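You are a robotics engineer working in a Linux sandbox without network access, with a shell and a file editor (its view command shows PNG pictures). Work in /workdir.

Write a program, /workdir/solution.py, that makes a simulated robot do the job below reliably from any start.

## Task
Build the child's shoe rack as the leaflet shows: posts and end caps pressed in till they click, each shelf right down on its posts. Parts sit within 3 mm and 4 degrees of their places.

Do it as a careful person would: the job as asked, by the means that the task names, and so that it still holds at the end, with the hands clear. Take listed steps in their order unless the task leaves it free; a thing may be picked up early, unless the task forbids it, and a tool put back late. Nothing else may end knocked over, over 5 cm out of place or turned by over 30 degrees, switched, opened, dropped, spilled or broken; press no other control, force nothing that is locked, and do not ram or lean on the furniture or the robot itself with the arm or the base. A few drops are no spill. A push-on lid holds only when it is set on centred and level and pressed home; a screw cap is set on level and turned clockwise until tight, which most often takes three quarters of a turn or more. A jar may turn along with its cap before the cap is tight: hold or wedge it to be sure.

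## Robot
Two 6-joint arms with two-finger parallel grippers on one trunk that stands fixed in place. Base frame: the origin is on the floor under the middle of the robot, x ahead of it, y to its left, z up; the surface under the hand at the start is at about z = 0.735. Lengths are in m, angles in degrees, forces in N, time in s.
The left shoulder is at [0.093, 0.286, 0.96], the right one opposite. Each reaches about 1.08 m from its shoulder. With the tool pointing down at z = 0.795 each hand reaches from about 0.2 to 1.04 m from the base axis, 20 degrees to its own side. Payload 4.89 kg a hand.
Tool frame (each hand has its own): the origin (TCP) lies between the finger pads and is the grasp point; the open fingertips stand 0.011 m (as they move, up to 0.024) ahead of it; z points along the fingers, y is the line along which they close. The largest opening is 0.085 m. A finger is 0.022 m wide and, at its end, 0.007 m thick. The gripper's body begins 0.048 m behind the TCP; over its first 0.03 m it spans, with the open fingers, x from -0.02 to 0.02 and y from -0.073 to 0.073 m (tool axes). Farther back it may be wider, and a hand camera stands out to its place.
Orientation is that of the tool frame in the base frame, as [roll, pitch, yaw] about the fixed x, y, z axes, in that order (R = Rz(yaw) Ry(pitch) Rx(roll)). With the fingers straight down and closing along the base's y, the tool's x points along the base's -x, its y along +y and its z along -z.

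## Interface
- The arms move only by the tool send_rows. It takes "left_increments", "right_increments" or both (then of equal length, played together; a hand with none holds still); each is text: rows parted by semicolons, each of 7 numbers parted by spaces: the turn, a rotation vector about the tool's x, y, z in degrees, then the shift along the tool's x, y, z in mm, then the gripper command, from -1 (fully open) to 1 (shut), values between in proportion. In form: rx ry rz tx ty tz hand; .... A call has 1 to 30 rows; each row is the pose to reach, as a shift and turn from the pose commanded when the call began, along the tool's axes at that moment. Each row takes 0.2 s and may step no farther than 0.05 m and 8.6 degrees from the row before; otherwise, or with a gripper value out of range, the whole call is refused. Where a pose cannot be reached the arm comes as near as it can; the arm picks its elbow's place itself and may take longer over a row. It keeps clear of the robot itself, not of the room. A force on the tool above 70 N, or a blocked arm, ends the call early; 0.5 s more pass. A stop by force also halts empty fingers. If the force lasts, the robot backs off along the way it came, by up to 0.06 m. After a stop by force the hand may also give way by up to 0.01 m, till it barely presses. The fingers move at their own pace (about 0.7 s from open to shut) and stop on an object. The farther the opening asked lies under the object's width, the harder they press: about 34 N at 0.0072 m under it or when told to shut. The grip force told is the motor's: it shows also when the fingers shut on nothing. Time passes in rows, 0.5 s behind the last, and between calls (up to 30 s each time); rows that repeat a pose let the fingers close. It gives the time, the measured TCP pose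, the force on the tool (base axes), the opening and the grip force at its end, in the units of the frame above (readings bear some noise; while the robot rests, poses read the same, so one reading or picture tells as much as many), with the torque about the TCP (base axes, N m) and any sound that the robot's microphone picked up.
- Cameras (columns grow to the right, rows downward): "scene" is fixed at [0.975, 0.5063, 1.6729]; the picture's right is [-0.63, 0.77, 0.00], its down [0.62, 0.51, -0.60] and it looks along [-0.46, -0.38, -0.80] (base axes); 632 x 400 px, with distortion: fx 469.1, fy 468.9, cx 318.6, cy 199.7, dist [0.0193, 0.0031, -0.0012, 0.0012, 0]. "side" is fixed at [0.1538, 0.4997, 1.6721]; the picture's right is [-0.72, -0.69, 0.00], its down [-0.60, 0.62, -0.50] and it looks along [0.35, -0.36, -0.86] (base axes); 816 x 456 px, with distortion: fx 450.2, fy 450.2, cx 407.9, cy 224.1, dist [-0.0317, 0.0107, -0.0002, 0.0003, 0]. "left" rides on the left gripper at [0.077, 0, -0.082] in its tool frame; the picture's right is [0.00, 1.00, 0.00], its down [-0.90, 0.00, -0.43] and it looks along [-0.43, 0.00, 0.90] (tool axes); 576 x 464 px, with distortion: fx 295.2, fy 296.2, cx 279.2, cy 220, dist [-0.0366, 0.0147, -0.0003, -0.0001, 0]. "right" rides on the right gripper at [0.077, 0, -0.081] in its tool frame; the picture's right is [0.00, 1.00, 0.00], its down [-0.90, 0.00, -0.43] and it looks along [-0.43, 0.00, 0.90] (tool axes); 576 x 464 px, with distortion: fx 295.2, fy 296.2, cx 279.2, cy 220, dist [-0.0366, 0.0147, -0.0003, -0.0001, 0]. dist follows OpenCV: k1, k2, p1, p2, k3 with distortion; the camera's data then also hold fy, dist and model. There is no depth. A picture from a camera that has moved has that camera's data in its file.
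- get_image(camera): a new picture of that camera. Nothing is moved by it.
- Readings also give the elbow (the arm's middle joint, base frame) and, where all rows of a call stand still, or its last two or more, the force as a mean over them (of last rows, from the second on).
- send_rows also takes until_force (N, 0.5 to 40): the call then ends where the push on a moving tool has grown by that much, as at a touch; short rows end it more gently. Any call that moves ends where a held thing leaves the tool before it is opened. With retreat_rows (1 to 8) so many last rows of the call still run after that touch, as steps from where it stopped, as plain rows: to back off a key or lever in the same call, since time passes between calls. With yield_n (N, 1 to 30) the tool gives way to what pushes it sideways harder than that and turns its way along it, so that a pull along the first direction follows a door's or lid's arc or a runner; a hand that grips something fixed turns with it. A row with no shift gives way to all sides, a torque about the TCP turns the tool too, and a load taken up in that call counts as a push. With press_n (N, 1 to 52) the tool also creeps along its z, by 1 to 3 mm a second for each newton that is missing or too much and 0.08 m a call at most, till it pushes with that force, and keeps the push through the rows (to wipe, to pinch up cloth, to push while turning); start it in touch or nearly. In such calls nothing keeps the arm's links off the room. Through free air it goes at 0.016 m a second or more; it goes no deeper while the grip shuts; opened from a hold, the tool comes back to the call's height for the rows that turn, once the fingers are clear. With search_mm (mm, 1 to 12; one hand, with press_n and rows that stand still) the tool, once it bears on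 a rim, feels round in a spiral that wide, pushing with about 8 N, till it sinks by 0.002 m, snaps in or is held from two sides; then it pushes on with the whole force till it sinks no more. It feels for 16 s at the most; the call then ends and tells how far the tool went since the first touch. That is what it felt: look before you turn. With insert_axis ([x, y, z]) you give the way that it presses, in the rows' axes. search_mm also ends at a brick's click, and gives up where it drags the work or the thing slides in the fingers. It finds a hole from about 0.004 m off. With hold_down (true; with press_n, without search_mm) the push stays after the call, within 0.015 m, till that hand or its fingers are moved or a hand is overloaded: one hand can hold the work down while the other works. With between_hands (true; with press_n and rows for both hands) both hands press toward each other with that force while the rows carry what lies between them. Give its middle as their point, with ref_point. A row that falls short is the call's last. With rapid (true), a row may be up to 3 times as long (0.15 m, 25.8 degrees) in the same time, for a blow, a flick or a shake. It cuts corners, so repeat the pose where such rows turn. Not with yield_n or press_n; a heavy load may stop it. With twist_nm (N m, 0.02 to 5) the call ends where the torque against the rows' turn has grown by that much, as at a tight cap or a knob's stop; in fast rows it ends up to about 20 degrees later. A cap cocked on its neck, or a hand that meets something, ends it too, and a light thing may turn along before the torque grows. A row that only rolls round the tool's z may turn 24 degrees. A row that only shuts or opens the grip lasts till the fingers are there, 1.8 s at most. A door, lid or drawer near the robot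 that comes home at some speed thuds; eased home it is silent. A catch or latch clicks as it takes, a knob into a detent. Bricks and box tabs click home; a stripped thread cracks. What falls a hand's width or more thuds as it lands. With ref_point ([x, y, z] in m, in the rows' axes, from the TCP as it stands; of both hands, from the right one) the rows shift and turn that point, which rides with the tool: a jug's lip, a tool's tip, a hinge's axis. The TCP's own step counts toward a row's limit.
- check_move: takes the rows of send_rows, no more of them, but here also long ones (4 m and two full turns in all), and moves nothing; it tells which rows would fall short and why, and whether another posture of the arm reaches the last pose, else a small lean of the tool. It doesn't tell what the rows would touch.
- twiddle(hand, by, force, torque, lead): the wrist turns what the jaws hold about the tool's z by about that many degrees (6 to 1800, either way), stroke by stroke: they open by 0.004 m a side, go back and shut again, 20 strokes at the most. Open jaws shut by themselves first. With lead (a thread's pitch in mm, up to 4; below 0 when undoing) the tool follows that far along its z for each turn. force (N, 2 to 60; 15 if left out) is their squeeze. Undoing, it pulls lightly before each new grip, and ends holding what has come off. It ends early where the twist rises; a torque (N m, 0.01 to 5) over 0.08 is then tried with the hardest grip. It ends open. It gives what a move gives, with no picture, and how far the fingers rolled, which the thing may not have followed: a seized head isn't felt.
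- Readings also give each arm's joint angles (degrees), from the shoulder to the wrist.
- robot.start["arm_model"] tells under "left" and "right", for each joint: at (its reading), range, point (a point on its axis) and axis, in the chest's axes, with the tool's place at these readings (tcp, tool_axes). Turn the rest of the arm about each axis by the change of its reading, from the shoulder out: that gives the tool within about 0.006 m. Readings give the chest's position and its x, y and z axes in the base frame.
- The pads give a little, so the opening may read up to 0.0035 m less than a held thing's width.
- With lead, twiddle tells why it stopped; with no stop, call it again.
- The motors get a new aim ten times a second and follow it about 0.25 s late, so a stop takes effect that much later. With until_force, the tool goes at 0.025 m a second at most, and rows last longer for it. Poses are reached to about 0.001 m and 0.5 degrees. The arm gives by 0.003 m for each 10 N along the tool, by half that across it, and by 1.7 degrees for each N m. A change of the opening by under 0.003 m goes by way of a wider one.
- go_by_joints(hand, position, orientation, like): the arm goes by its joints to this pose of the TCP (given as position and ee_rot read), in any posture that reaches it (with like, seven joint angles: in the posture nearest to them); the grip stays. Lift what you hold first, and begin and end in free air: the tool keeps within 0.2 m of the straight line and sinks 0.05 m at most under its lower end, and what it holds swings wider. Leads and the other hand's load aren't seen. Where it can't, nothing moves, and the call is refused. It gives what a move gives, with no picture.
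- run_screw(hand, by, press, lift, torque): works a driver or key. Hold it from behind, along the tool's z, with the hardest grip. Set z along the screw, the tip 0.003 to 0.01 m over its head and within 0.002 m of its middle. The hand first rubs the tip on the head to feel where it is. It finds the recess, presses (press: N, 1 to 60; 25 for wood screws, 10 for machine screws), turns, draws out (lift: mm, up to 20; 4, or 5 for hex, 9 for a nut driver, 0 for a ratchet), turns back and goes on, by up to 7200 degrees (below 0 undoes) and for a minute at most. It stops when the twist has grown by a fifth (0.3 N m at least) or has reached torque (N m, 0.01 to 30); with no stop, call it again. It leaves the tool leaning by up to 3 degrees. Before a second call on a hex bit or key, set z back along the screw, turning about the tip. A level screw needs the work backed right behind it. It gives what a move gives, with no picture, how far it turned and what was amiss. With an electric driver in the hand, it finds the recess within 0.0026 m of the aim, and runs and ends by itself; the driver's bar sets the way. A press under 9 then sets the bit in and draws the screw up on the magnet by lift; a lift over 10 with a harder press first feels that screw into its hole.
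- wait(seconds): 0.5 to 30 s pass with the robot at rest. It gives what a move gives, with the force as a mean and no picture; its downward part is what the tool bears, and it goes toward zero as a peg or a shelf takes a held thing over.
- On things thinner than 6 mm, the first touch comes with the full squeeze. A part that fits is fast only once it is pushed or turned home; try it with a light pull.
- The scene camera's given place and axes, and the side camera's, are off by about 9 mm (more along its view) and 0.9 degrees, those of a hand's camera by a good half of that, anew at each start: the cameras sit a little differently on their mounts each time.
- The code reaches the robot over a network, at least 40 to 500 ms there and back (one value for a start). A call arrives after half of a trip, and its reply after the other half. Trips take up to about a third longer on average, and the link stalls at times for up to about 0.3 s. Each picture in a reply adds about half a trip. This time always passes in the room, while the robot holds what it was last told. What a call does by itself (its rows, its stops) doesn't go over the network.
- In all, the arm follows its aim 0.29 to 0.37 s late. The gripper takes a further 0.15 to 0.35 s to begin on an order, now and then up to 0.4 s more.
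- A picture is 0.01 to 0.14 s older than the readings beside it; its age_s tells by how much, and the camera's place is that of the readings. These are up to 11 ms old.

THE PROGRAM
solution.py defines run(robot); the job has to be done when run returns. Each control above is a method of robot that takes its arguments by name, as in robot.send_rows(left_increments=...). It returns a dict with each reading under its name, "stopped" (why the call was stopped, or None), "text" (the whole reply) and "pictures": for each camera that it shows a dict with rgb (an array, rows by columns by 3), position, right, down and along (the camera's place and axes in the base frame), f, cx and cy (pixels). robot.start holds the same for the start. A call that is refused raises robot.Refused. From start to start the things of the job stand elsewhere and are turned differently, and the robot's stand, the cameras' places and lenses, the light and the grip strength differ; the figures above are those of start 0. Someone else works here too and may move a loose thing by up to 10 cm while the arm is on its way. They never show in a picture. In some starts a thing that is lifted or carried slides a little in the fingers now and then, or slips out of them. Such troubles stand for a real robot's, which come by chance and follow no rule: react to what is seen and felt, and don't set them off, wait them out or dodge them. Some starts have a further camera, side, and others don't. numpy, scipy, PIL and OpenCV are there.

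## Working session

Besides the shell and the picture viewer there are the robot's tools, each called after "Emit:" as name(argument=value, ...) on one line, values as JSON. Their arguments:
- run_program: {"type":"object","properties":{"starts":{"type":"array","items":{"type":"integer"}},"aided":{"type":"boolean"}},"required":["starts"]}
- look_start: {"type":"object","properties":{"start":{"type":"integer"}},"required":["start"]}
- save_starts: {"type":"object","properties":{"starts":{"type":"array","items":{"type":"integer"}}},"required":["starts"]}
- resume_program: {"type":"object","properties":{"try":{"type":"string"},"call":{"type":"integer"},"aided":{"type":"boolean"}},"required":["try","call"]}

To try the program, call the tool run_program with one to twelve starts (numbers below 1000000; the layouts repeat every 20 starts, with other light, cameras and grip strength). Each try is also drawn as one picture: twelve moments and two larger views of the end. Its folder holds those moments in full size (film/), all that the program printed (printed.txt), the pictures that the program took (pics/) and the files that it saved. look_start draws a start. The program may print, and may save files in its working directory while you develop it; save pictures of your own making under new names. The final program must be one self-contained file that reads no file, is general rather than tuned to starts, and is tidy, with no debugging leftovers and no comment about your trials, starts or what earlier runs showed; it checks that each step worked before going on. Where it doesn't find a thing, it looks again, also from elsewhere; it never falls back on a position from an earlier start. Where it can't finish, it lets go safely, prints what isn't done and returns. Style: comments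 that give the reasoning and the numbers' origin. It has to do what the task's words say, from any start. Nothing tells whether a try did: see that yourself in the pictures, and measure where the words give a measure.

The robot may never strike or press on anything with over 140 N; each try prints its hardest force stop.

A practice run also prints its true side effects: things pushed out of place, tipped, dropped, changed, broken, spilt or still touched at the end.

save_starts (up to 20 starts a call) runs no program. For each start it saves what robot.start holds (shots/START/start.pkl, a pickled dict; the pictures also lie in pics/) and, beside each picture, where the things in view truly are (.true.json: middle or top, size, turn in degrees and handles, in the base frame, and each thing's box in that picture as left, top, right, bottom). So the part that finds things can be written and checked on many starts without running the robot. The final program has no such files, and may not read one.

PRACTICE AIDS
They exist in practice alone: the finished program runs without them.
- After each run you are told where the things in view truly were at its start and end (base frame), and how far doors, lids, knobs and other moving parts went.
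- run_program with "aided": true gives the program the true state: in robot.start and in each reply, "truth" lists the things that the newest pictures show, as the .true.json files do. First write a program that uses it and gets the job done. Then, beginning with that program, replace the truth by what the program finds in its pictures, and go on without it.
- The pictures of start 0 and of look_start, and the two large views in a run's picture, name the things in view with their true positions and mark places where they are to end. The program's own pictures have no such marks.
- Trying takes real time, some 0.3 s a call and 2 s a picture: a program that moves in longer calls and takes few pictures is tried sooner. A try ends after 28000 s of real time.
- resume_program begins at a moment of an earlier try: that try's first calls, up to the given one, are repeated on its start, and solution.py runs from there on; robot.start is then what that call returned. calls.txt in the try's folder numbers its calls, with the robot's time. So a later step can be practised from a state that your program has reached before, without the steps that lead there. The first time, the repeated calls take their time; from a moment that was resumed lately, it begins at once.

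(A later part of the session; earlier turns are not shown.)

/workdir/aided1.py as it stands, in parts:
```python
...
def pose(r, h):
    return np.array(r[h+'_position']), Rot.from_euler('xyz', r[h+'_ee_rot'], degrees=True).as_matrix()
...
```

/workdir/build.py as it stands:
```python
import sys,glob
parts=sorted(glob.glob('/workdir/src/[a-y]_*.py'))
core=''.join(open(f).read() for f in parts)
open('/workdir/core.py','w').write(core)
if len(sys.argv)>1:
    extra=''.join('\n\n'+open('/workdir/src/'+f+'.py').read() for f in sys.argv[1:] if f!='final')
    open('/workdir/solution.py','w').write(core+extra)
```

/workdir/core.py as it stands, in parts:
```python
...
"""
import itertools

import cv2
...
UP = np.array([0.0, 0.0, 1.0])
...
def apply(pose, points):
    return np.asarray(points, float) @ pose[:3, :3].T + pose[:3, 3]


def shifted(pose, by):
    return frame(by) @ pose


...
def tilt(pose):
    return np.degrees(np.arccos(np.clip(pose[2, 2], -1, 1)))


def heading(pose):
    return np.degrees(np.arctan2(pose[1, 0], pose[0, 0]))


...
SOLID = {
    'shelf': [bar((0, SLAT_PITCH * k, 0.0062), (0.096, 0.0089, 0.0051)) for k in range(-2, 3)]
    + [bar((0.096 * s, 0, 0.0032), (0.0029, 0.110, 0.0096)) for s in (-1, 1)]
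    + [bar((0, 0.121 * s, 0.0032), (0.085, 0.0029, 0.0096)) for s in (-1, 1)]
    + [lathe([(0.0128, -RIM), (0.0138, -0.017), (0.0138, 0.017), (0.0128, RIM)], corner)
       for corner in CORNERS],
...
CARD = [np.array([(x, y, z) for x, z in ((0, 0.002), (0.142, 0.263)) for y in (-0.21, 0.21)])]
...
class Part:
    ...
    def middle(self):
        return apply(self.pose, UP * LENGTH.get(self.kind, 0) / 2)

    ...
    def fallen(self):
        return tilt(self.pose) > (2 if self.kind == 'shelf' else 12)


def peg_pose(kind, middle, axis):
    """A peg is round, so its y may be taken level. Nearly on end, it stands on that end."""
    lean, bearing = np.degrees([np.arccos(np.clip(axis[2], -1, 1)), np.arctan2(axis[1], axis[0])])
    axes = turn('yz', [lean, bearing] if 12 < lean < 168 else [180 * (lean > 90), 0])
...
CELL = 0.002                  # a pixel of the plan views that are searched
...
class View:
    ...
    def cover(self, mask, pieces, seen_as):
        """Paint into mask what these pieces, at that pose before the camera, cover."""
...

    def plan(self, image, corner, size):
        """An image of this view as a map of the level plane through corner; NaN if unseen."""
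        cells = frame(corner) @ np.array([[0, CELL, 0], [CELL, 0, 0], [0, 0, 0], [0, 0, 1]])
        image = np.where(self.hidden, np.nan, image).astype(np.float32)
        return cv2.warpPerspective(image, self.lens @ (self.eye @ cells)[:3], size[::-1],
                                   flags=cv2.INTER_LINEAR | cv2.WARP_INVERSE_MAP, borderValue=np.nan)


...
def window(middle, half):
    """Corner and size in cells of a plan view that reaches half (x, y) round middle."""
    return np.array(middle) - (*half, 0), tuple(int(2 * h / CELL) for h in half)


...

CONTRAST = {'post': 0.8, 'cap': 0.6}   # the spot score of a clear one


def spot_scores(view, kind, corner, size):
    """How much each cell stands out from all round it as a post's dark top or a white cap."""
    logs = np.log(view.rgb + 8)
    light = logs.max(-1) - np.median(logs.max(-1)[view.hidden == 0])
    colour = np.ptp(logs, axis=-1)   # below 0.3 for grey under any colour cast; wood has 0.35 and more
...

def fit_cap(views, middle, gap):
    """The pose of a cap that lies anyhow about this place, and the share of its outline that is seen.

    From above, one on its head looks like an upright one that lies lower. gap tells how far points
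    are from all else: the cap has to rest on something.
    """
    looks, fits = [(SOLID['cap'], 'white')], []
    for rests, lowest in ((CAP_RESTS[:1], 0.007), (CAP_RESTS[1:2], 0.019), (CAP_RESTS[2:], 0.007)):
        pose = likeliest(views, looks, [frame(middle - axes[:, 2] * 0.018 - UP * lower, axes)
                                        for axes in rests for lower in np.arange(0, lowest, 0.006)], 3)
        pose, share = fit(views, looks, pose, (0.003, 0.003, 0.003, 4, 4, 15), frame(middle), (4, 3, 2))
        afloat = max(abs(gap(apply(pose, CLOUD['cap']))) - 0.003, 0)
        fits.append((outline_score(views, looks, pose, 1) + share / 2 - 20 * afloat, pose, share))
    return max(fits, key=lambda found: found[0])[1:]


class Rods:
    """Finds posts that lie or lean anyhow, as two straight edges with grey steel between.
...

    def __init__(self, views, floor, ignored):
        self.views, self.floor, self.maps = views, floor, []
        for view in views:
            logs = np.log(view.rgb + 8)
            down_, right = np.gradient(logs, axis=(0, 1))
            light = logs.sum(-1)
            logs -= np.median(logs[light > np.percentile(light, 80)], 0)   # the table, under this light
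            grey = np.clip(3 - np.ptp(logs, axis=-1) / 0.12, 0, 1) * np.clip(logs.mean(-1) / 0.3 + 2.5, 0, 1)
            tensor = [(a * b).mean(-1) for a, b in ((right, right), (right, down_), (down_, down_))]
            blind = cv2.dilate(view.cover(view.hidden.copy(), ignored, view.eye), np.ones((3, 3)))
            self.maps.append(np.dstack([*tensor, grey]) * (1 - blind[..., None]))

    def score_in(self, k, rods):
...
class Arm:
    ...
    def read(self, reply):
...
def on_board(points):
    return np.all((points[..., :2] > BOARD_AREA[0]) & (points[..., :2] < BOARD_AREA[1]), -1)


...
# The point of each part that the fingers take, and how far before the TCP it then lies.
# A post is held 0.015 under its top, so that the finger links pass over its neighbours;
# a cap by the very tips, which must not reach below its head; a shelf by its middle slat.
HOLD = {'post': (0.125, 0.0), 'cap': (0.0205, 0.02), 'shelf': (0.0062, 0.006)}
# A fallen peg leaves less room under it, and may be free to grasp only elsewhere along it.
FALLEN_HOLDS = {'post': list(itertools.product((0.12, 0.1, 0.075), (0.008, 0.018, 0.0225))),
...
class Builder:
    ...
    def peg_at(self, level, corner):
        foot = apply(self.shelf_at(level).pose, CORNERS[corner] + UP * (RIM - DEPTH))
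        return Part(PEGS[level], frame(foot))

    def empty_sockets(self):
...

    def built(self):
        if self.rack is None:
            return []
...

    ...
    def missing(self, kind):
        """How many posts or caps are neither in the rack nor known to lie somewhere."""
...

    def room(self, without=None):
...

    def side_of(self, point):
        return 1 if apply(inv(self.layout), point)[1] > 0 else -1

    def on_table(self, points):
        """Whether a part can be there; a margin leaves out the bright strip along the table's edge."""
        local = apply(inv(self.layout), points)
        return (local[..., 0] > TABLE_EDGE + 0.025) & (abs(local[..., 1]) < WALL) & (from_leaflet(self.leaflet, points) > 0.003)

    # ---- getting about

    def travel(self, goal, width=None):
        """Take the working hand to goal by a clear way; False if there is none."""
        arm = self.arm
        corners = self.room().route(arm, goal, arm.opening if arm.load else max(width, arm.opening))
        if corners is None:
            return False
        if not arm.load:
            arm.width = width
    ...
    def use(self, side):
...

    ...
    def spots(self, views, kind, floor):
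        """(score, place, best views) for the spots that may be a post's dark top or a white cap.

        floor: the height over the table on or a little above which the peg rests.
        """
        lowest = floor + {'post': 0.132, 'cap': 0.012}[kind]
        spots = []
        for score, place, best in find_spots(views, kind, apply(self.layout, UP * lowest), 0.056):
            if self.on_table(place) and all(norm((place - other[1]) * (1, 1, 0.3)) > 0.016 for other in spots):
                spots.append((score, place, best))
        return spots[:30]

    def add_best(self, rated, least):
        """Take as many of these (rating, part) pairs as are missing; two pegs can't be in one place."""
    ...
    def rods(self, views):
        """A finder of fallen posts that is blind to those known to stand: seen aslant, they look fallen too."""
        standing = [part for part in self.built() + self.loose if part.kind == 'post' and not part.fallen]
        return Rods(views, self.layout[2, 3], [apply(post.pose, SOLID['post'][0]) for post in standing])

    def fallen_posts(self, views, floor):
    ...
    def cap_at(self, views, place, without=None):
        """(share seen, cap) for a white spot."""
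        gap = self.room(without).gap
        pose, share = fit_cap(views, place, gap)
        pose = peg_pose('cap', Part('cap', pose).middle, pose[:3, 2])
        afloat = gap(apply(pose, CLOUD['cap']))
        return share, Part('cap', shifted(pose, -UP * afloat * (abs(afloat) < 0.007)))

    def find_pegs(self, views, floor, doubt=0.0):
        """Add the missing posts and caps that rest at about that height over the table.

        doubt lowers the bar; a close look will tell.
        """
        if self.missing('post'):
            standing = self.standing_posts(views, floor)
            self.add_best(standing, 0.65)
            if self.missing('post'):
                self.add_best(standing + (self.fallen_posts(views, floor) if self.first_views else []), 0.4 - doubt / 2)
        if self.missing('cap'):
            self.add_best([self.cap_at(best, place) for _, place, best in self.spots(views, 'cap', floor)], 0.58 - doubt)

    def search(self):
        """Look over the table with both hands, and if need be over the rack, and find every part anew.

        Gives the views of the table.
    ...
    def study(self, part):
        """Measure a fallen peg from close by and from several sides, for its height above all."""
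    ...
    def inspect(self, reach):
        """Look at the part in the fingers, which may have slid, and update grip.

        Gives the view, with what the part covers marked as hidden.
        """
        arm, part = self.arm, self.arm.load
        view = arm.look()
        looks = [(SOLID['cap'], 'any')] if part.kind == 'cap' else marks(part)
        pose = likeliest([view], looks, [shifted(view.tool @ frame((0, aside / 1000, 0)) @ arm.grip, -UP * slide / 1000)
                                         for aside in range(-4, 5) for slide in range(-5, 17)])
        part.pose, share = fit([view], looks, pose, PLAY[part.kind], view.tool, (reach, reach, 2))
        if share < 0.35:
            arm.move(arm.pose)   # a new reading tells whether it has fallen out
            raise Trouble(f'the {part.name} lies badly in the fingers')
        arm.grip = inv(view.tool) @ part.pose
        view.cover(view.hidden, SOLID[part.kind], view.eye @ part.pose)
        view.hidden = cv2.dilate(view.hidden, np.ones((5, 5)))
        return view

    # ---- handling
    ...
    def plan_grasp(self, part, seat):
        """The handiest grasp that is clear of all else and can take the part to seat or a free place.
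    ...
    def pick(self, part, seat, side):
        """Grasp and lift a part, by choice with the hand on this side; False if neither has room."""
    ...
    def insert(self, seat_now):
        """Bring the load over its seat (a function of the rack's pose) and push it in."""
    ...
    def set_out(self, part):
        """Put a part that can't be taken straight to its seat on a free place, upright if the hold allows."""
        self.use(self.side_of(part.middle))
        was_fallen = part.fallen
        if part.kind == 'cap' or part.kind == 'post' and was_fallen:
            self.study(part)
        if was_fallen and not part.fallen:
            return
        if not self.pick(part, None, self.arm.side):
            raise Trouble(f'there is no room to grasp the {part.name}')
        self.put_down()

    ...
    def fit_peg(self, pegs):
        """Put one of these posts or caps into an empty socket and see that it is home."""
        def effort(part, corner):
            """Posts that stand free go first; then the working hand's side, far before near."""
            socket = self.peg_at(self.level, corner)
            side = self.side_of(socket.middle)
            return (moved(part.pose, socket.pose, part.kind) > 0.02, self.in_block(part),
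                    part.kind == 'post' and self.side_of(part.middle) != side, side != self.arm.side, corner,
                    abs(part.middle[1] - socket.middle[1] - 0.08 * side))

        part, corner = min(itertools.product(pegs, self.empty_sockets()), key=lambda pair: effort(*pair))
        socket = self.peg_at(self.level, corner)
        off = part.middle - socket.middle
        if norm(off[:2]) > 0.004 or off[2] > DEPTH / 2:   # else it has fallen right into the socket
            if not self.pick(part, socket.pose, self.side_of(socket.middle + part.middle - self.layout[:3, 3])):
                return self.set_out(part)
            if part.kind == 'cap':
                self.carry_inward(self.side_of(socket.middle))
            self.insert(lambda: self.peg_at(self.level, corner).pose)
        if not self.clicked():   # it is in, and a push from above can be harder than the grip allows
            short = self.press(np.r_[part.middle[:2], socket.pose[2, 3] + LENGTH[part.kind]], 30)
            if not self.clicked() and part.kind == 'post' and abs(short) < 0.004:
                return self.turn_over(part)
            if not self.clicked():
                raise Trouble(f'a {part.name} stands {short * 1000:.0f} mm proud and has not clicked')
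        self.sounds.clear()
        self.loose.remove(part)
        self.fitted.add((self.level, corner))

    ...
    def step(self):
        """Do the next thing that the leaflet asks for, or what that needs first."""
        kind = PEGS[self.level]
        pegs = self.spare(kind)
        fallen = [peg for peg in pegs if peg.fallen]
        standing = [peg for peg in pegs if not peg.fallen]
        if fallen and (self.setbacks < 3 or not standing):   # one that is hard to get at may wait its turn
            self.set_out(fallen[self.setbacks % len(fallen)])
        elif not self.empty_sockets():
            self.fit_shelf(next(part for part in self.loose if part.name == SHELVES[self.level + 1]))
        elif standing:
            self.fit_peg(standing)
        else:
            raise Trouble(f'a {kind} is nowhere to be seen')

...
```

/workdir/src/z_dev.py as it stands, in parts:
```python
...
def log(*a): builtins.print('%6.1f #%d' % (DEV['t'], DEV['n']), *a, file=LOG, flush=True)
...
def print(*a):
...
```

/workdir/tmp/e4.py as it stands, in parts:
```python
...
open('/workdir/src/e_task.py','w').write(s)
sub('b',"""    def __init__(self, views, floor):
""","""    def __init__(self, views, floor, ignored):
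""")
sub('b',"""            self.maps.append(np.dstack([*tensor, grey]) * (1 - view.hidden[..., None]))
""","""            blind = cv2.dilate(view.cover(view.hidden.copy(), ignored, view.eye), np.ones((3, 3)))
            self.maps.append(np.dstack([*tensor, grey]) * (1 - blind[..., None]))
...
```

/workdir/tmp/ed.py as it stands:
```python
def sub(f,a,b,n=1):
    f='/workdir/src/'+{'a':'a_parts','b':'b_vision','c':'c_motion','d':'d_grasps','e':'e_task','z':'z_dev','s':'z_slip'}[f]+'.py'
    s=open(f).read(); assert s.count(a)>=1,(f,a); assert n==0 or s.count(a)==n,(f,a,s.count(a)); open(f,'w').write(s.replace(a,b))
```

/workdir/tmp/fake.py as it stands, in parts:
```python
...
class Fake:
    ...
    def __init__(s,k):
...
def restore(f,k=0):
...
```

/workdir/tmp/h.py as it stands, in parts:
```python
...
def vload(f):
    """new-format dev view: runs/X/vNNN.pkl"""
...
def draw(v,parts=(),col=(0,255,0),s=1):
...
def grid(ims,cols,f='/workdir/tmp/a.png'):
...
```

```bash
cd /workdir; cat > tmp/p6.py <<'E'
from ed import *
sub('d','''# A post is held 0.015 under its top, so that the finger links pass over its neighbours;
# a cap by the very tips, which must not reach below its head; a shelf by its middle slat.
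HOLD = {'post': (0.125, 0.0), 'cap': (0.0205, 0.02), 'shelf': (0.0062, 0.006)}
''','''# A post is held 0.015 under its top, so that the finger links pass over its neighbours; a cap
# by its head, with 0.007 of the pads below that in case it slides; a shelf by its middle slat.
HOLD = {'post': (0.125, 0.0), 'cap': (0.0205, 0.013), 'shelf': (0.0062, 0.006)}
# So the fingertips meet the shelf's rails before a cap is home: it is left this proud, and pressed.
PROUD = {'post': 0.0, 'cap': 0.005}
''')
sub('e','''        part, corner = min(itertools.product(pegs, self.empty_sockets()), key=lambda pair: effort(*pair))
''','''        def seat():
            return shifted(self.peg_at(self.level, corner).pose, UP * PROUD[part.kind])

        part, corner = min(itertools.product(pegs, self.empty_sockets()), key=lambda pair: effort(*pair))
''')
sub('e','''            if not self.pick(part, socket.pose, self.side_of(socket.middle + part''','''            if not self.pick(part, seat(), self.side_of(socket.middle + part''')
sub('e','''            self.insert(lambda: self.peg_at(self.level, corner).pose)
''','''            self.insert(seat)
''')
E
tmp/r tmp/p6.py; python3 build.py
cat > tmp/t41.py <<'E'
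# scattered caps: detection in the surveys, close study, grasp planning
from fake import *
import re
def views(run,ks): return [vload('runs/%s/v%03d.pkl'%(run,k)) for k in ks]
for run in sys.argv[1:]:
    L=open('runs/%s/log.txt'%run).read(); n=int(re.search(r'#(\d+) == scattered',L)[1]); k1=int(re.search(r'surveyed (\d+)',L)[1])
    b=restore('runs/%s/s%03d.pkl'%(run,n)); V=views(run,range(k1-15,k1+1)); t0=time.time()
    T=[(np.array(m[4].split(),float),int(m[1]),int(m[2]),int(m[3])) for m in re.finditer(r'CAP .* tilt (\d+) views (\d+) (\d+) base (.*)',L)]
    b.first_views=views(run,[6,7,8,9,15,16,17,18]) if run>'030' else []
    for W in (V[:8],V):
        b.loose=[]; b.find_pegs(W,0)
        print(run,len(W),['%d/%d e%d'%(t,tilt(p.pose),norm(p.middle-c)*1e3) if norm(p.middle-c)<.03 else 'MISS' for c,t,_,_ in T for p in [min(b.loose,key=lambda p:norm(p.middle-c))]],'false',sum(min(norm(p.middle-c[0]) for c in T)>.03 for p in b.loose))
        if not b.missing('cap'): break
    for c,t,k0,k2 in T:
        p=min(b.loose,key=lambda p:norm(p.middle-c))
        if norm(p.middle-c)>.03 or k2-k0<2: continue
        share,cap=b.cap_at(views(run,range(k0,k2)),p.middle+p.pose[:3,2]*.003,p); p.pose=cap.pose; b.use(b.side_of(p.middle))
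        seat=shifted([b.peg_at(2,k) for k in range(4) if b.side_of(b.peg_at(2,k).middle)==b.arm.side][0].pose,UP*.005)
        r=None if p.fallen else b.plan_grasp(p,seat); r2=r or b.plan_grasp(p,None)
        print('    ',(apply(inv(b.rack),c)*1e3).round(),'study %.2f t%d/%d e%.1f'%(share,t,tilt(p.pose),norm(p.middle-c)*1e3),'direct' if r else 'set out' if r2 else 'NO GRASP', r2 and round(180-tilt(r2[0])),flush=True)
E
(tmp/r tmp/t41.py 030_start22 030_start24 030_start25 > tmp/o1.txt 2>&1 &  tmp/r tmp/t41.py 030_start26 030_start28 030_start32 > tmp/o2.txt 2>&1; wait); cat tmp/o1.txt tmp/o2.txt | cut -c1-170
```

```text
030_start22 8 ['74/180 e5', '0/0 e0', 'MISS', 'MISS'] false 0
030_start22 16 ['74/74 e2', '0/0 e1', '0/0 e2', '0/0 e2'] false 0
     [-62. 263.  -5.] study 0.99 t74/73 e0.6 set out 70
     [ -2. 232.  -3.] study 0.96 t0/0 e0.5 direct 0
     [ -57. -149.   -3.] study 0.85 t0/0 e1.4 direct 35
     [  26. -203.   -3.] study 0.79 t0/0 e1.4 direct 0
030_start24 8 ['0/0 e1', 'MISS', 'MISS', 'MISS'] false 0
030_start24 16 ['0/0 e1', '0/0 e0', 'MISS', '0/0 e1'] false 0
     [-182.  342.   -2.] study 0.91 t0/0 e0.8 direct 0
     [ 13. 220.  -2.] study 0.86 t0/0 e0.7 direct 0
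     [ -30. -183.   -2.] study 0.95 t0/0 e1.1 direct 15
030_start25 8 ['MISS', '0/0 e0', '0/0 e1', 'MISS'] false 0
030_start25 16 ['0/0 e0', '0/0 e0', '0/0 e1', 'MISS'] false 0
     [  3. 230.  -2.] study 0.89 t0/0 e1.0 direct 0
     [-173.   31.   -2.] study 0.87 t0/0 e0.9 direct 15
030_start26 8 ['MISS', '0/180 e19', '74/88 e2', '74/88 e1'] false 0
030_start26 16 ['180/180 e1', '0/0 e1', '74/75 e2', '74/180 e5'] false 0
     [ 36. 236.  -3.] study 0.87 t180/180 e0.9 set out 135
     [ 80. 156.  -3.] study 0.86 t0/0 e0.6 direct 35
     [  60. -158.   -5.] study 0.83 t74/75 e1.6 set out 45
     [  29. -269.   -5.] study 0.72 t74/80 e1.2 NO GRASP None
030_start28 8 ['180/180 e1', '74/73 e1', '0/180 e8', '90/76 e1'] false 0
     [ 11. 283.  -3.] study 0.92 t180/180 e0.9 set out 135
     [ -2. 248.  -5.] study 0.97 t74/74 e0.9 set out 35
     [ -65. -140.   -3.] study 0.93 t0/0 e1.5 set out 35
     [ -27. -144.   -4.] study 0.98 t90/91 e0.9 set out 55
030_start32 8 ['MISS', '180/180 e0', '0/0 e1', 'MISS'] false 0
030_start32 16 ['0/0 e0', '180/180 e1', '0/0 e1', '0/0 e1'] false 0
     [ -1. 232.  -3.] study 0.89 t0/0 e0.9 direct 0
     [-67. 230.  -3.] study 0.88 t180/180 e1.1 set out 135
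     [-183.  -30.   -3.] study 0.89 t0/0 e1.3 direct 0
     [   9. -217.   -3.] study 0.96 t0/0 e1.6 direct 0
```

```bash
cd /workdir; cat > tmp/t42.py <<'E'
from fake import *
import copy
run='028_start21'; b=restore('runs/%s/s240.pkl'%run); b.loose=[p for p in b.loose if p.middle[2]<.8]
V=[vload('runs/%s/v%03d.pkl'%(run,k)) for k in list(range(2,10))+list(range(14,22))]
ims=[]; S=[]
corner,size=window(apply(b.layout,UP*.012),(0.45,.64))
for v in V:
    w=copy.copy(v); w.hidden=v.hidden.copy()
    for p in b.built()+b.loose+b.blocks: w.cover(w.hidden,SOLID[p.kind],w.eye@p.pose)
    w.cover(w.hidden,CARD,w.eye@b.leaflet); w.hidden=cv2.dilate(w.hidden,np.ones((9,9)))
    plan=w.plan(np.log(w.rgb+8).mean(-1),corner,size); gx,gy=np.nan_to_num(np.gradient(plan))
    xx,xy,yy=[cv2.GaussianBlur(a,(0,0),4) for a in (gx*gx,gx*gy,gy*gy)]
    s=np.sqrt(np.maximum((xx+yy-np.hypot(xx-yy,2*xy))/2,0))+0*plan; S.append(s)
    i,j=((np.array([.405,-.421])-corner[:2])/CELL).astype(int); print('%.3f'%s[i,j],end=' ')
S=np.array(S); wit=np.isfinite(S).sum(0).clip(2,4); A=np.sort(np.nan_to_num(S/.02).clip(0,1),0)[-4:].sum(0)/wit
med=np.nan_to_num(np.nanmedian(S,0))/.02
grid([(A*255).astype(np.uint8),(med.clip(0,1)*255).astype(np.uint8),draw(V[1]),draw(V[8+4])],2)
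E
tmp/r tmp/t42.py 2>&1 | tail -3
```

```text
<string>:16: RuntimeWarning: All-NaN slice encountered
0.080 0.096 0.042 0.051 nan nan nan nan nan nan nan nan 0.044 0.065 0.091 0.095 
```

View /workdir/tmp/a.png

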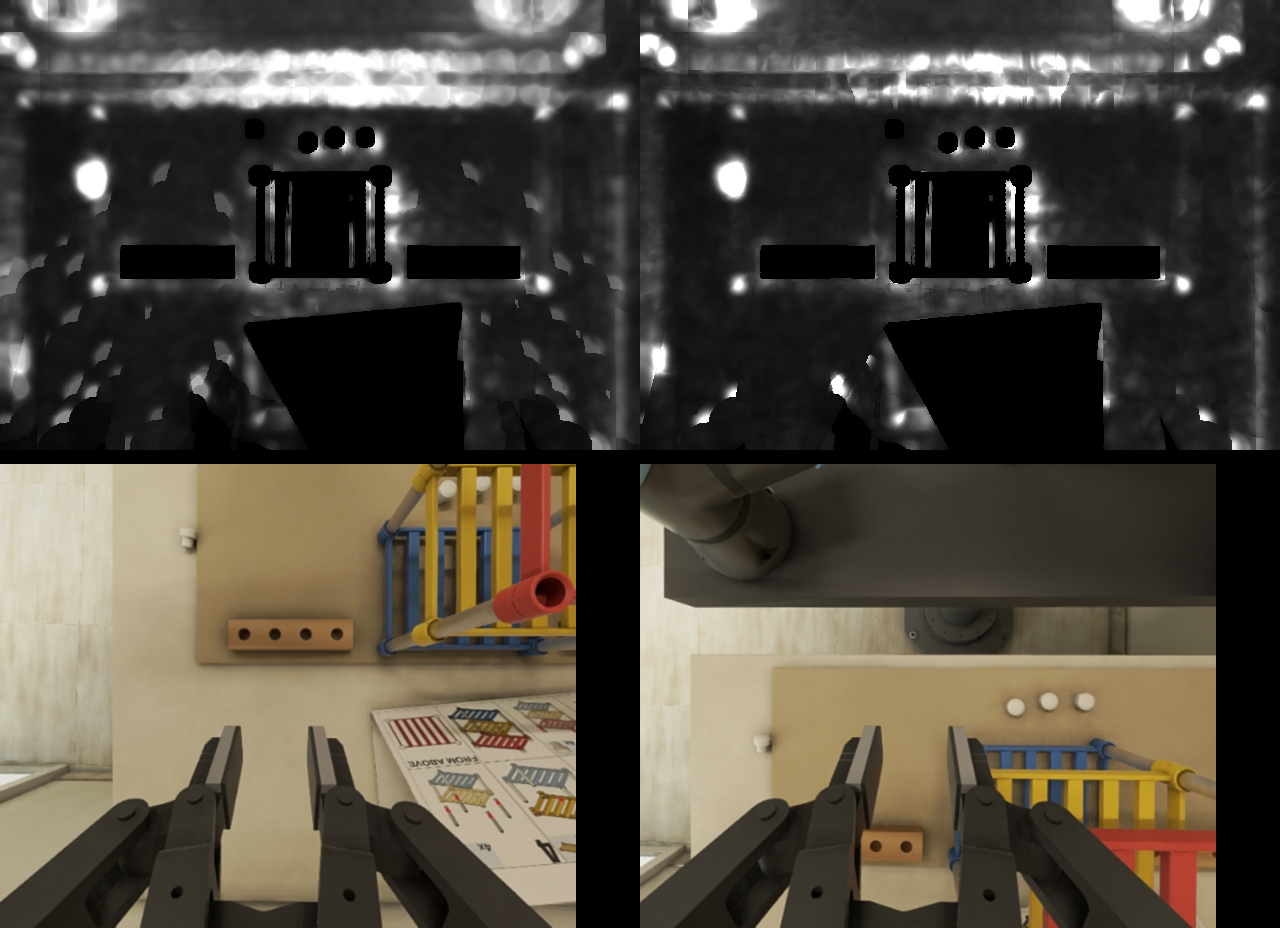

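```bash
cd /workdir; cat > tmp/p7.py <<'E'
from ed import *
sub('a','import itertools\n','import copy\nimport itertools\n')
sub('a','''        return tilt(self.pose) > (2 if self.kind == 'shelf' else 12)
''','''        return tilt(self.pose) > (2 if self.kind == 'shelf' else 12)


def solids(parts):
    return [apply(part.pose, piece) for part in parts for piece in SOLID[part.kind]]
''')
sub('b','''    def plan(self, image, corner, size):
''','''    def without(self, pieces, border):
        """This view with these pieces, and a border of so many pixels round them, marked as hidden."""
        view = copy.copy(self)
        view.hidden = cv2.dilate(self.cover(self.hidden.copy(), pieces, self.eye), np.ones((2 * border + 1,) * 2))
        return view

    def plan(self, image, corner, size):
''')
sub('b',"""CONTRAST = {'post': 0.8, 'cap': 0.6}   # the spot score of a clear one


def spot_scores(view, kind, corner, size):
    \"\"\"How much each cell stands out from all round it as a post's dark top or a white cap.\"\"\"
    logs = np.log(view.rgb + 8)
""","""CONTRAST = {'post': 0.8, 'cap': 0.6, 'speck': 0.07}   # the spot score of a clear one


def spot_scores(view, kind, corner, size):
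    \"\"\"How much each cell stands out from all round it as a post's dark top, a white cap or any speck.

    The table has a cap's colour. There it shows as a speck: by its shading and shadow the
    brightness varies in all directions, as it doesn't along a straight edge.
    \"\"\"
    logs = np.log(view.rgb + 8)
    if kind == 'speck':
        plan = view.plan(logs.mean(-1), corner, size)
        x, y = np.nan_to_num(np.gradient(plan))
        xx, xy, yy = [cv2.GaussianBlur(product, (0, 0), 0.008 / CELL) for product in (x * x, x * y, y * y)]
        return np.where(np.isnan(plan), np.nan, np.sqrt(abs(xx + yy - np.hypot(xx - yy, 2 * xy)) / 2))
""")
sub('b','def fit_cap(views, middle, gap):','def fit_cap(views, cue, middle, gap):')
sub('b',"looks, fits = [(SOLID['cap'], 'white')], []","looks, fits = [(SOLID['cap'], cue)], []")
sub('b','''    def __init__(self, views, floor, ignored):''','''    def __init__(self, views, floor):''')
sub('b','''            blind = cv2.dilate(view.cover(view.hidden.copy(), ignored, view.eye), np.ones((3, 3)))
            self.maps.append(np.dstack([*tensor, grey]) * (1 - blind[..., None]))
''','''            self.maps.append(np.dstack([*tensor, grey]) * (1 - view.hidden[..., None]))
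''')
sub('e','''        return Rods(views, self.layout[2, 3], [apply(post.pose, SOLID['post'][0]) for post in standing])
''','''        return Rods([view.without(solids(standing), 1) for view in views], self.layout[2, 3])
''')
sub('e','''        view.cover(view.hidden, SOLID[part.kind], view.eye @ part.pose)
        view.hidden = cv2.dilate(view.hidden, np.ones((5, 5)))
        return view
''','''        return view.without(solids([part]), 2)
''')
sub('e',"lowest = floor + {'post': 0.132, 'cap': 0.012}[kind]","lowest = floor + (0.132 if kind == 'post' else 0.012)")
sub('e',"""for the spots that may be a post's dark top or a white cap.""","""for the spots that may be a post's dark top or a cap.""")
sub('e','''        """(share seen, cap) for a white spot."""
        gap = self.room(without).gap
        pose, share = fit_cap(views, place, gap)
''','''        """(share seen, cap) for a spot."""
        gap = self.room(without).gap
        pose, share = fit_cap(views, 'white' if self.over_board(place) else 'any', place, gap)
''')
sub('e','''            self.add_best([self.cap_at(best, place) for _, place, best in self.spots(views, 'cap', floor)], 0.58 - doubt)
''','''            self.add_best([self.cap_at(best, place) for _, place, best in self.spots(views, 'cap', floor)
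                           if self.over_board(place)], 0.58 - doubt)
        if self.missing('cap') and self.first_views and not floor:
            self.add_best(self.caps_off_board(views), 0.55 - doubt / 2)
''')
sub('e','''    def find_pegs(self''','''    def caps_off_board(self, views):
        """(rating, cap) pairs for the specks on the table that no known thing explains."""
        known = solids(self.built() + self.loose + self.blocks) + [apply(self.leaflet, CARD[0])]
        rated = []
        for score, place, best in self.spots([view.without(known, 4) for view in views], 'speck', 0):
            if not self.over_board(place):
                share, cap = self.cap_at(best, np.r_[place[:2], self.layout[2, 3] + 0.016])
                rated.append(((score + share) / 2, cap))
        return rated

    def find_pegs(self''')
sub('e','''    # ---- getting about
''','''    def over_board(self, point):
        return on_board(apply(inv(self.layout), point))

    def astray(self, part):
        """A cap off the board can't be measured from one view, so like a fallen part it is set out first."""
        return part.fallen or part.kind == 'cap' and not self.over_board(part.middle)

    # ---- getting about
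''')
sub('e','''        was_fallen = part.fallen
        if part.kind == 'cap' or part.kind == 'post' and was_fallen:
            self.study(part)
        if was_fallen and not part.fallen:
            return
''','''        was_astray = self.astray(part)
        if part.kind == 'cap' or part.kind == 'post' and was_astray:
            self.study(part)
        if was_astray and not self.astray(part):
            return
''')
sub('e','''        fallen = [peg for peg in pegs if peg.fallen]
        standing = [peg for peg in pegs if not peg.fallen]
        if fallen and (self.setbacks < 3 or not standing):   # one that is hard to get at may wait its turn
            self.set_out(fallen[self.setbacks % len(fallen)])
''','''        strays = [peg for peg in pegs if self.astray(peg)]
        standing = [peg for peg in pegs if peg not in strays]
        if strays and (self.setbacks < 3 or not standing):   # one that is hard to get at may wait its turn
            self.set_out(strays[self.setbacks % len(strays)])
''')
E
tmp/r tmp/p7.py; python3 build.py
cat > tmp/t43.py <<'E'
from fake import *
run='028_start21'; b=restore('runs/%s/s240.pkl'%run); b.loose=[p for p in b.loose if p.middle[2]<.8]
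b.first_views=[1]
for ks in (list(range(2,10)),list(range(2,10))+list(range(14,22))):
    V=[vload('runs/%s/v%03d.pkl'%(run,k)) for k in ks]; t=time.time()
    for r,p in sorted(b.caps_off_board(V),key=lambda x:-x[0])[:5]: print('%.2f'%r,p.middle*1e3,round(tilt(p.pose)),round(heading(p.pose)))
    print(time.time()-t)
E
tmp/r tmp/t43.py
```

```text
0.75 [ 411.19 -413.52  752.41] 91 122
0.33 [ 817.4  -547.61  749.07] 90 119
0.29 [ 753.97 -167.92  748.34] 74 -155
0.29 [ 807.9  -533.82  749.82] 0 0
0.28 [ 636.21 -389.47  753.58] 90 1
3.534054756164551
0.73 [ 394.91 -418.35  749.82] 0 0
0.71 [ 408.2  -418.64  748.47] 76 -3
0.71 [ 421.47 -417.06  753.58] 90 166
0.31 [ 772.23 -553.55  749.22] 91 -83
0.30 [ 807.42 -535.24  749.07] 90 87
3.656879425048828
```

```bash
cd /workdir && ls && wc -l src/*.py
```

```text
aided1.py
ba0.py
build.py
core.py
lib0.py
mont.py
pics
runs
shots
solution.py
src
start0
tmp
   216 src/a_parts.py
   433 src/b_vision.py
   208 src/c_motion.py
    87 src/d_grasps.py
   801 src/e_task.py
    85 src/z_dev.py
    24 src/z_drop.py
    10 src/z_high.py
    18 src/z_resume.py
    34 src/z_scatter.py
    29 src/z_slip.py
     7 src/z_stop.py
  1952 total
```

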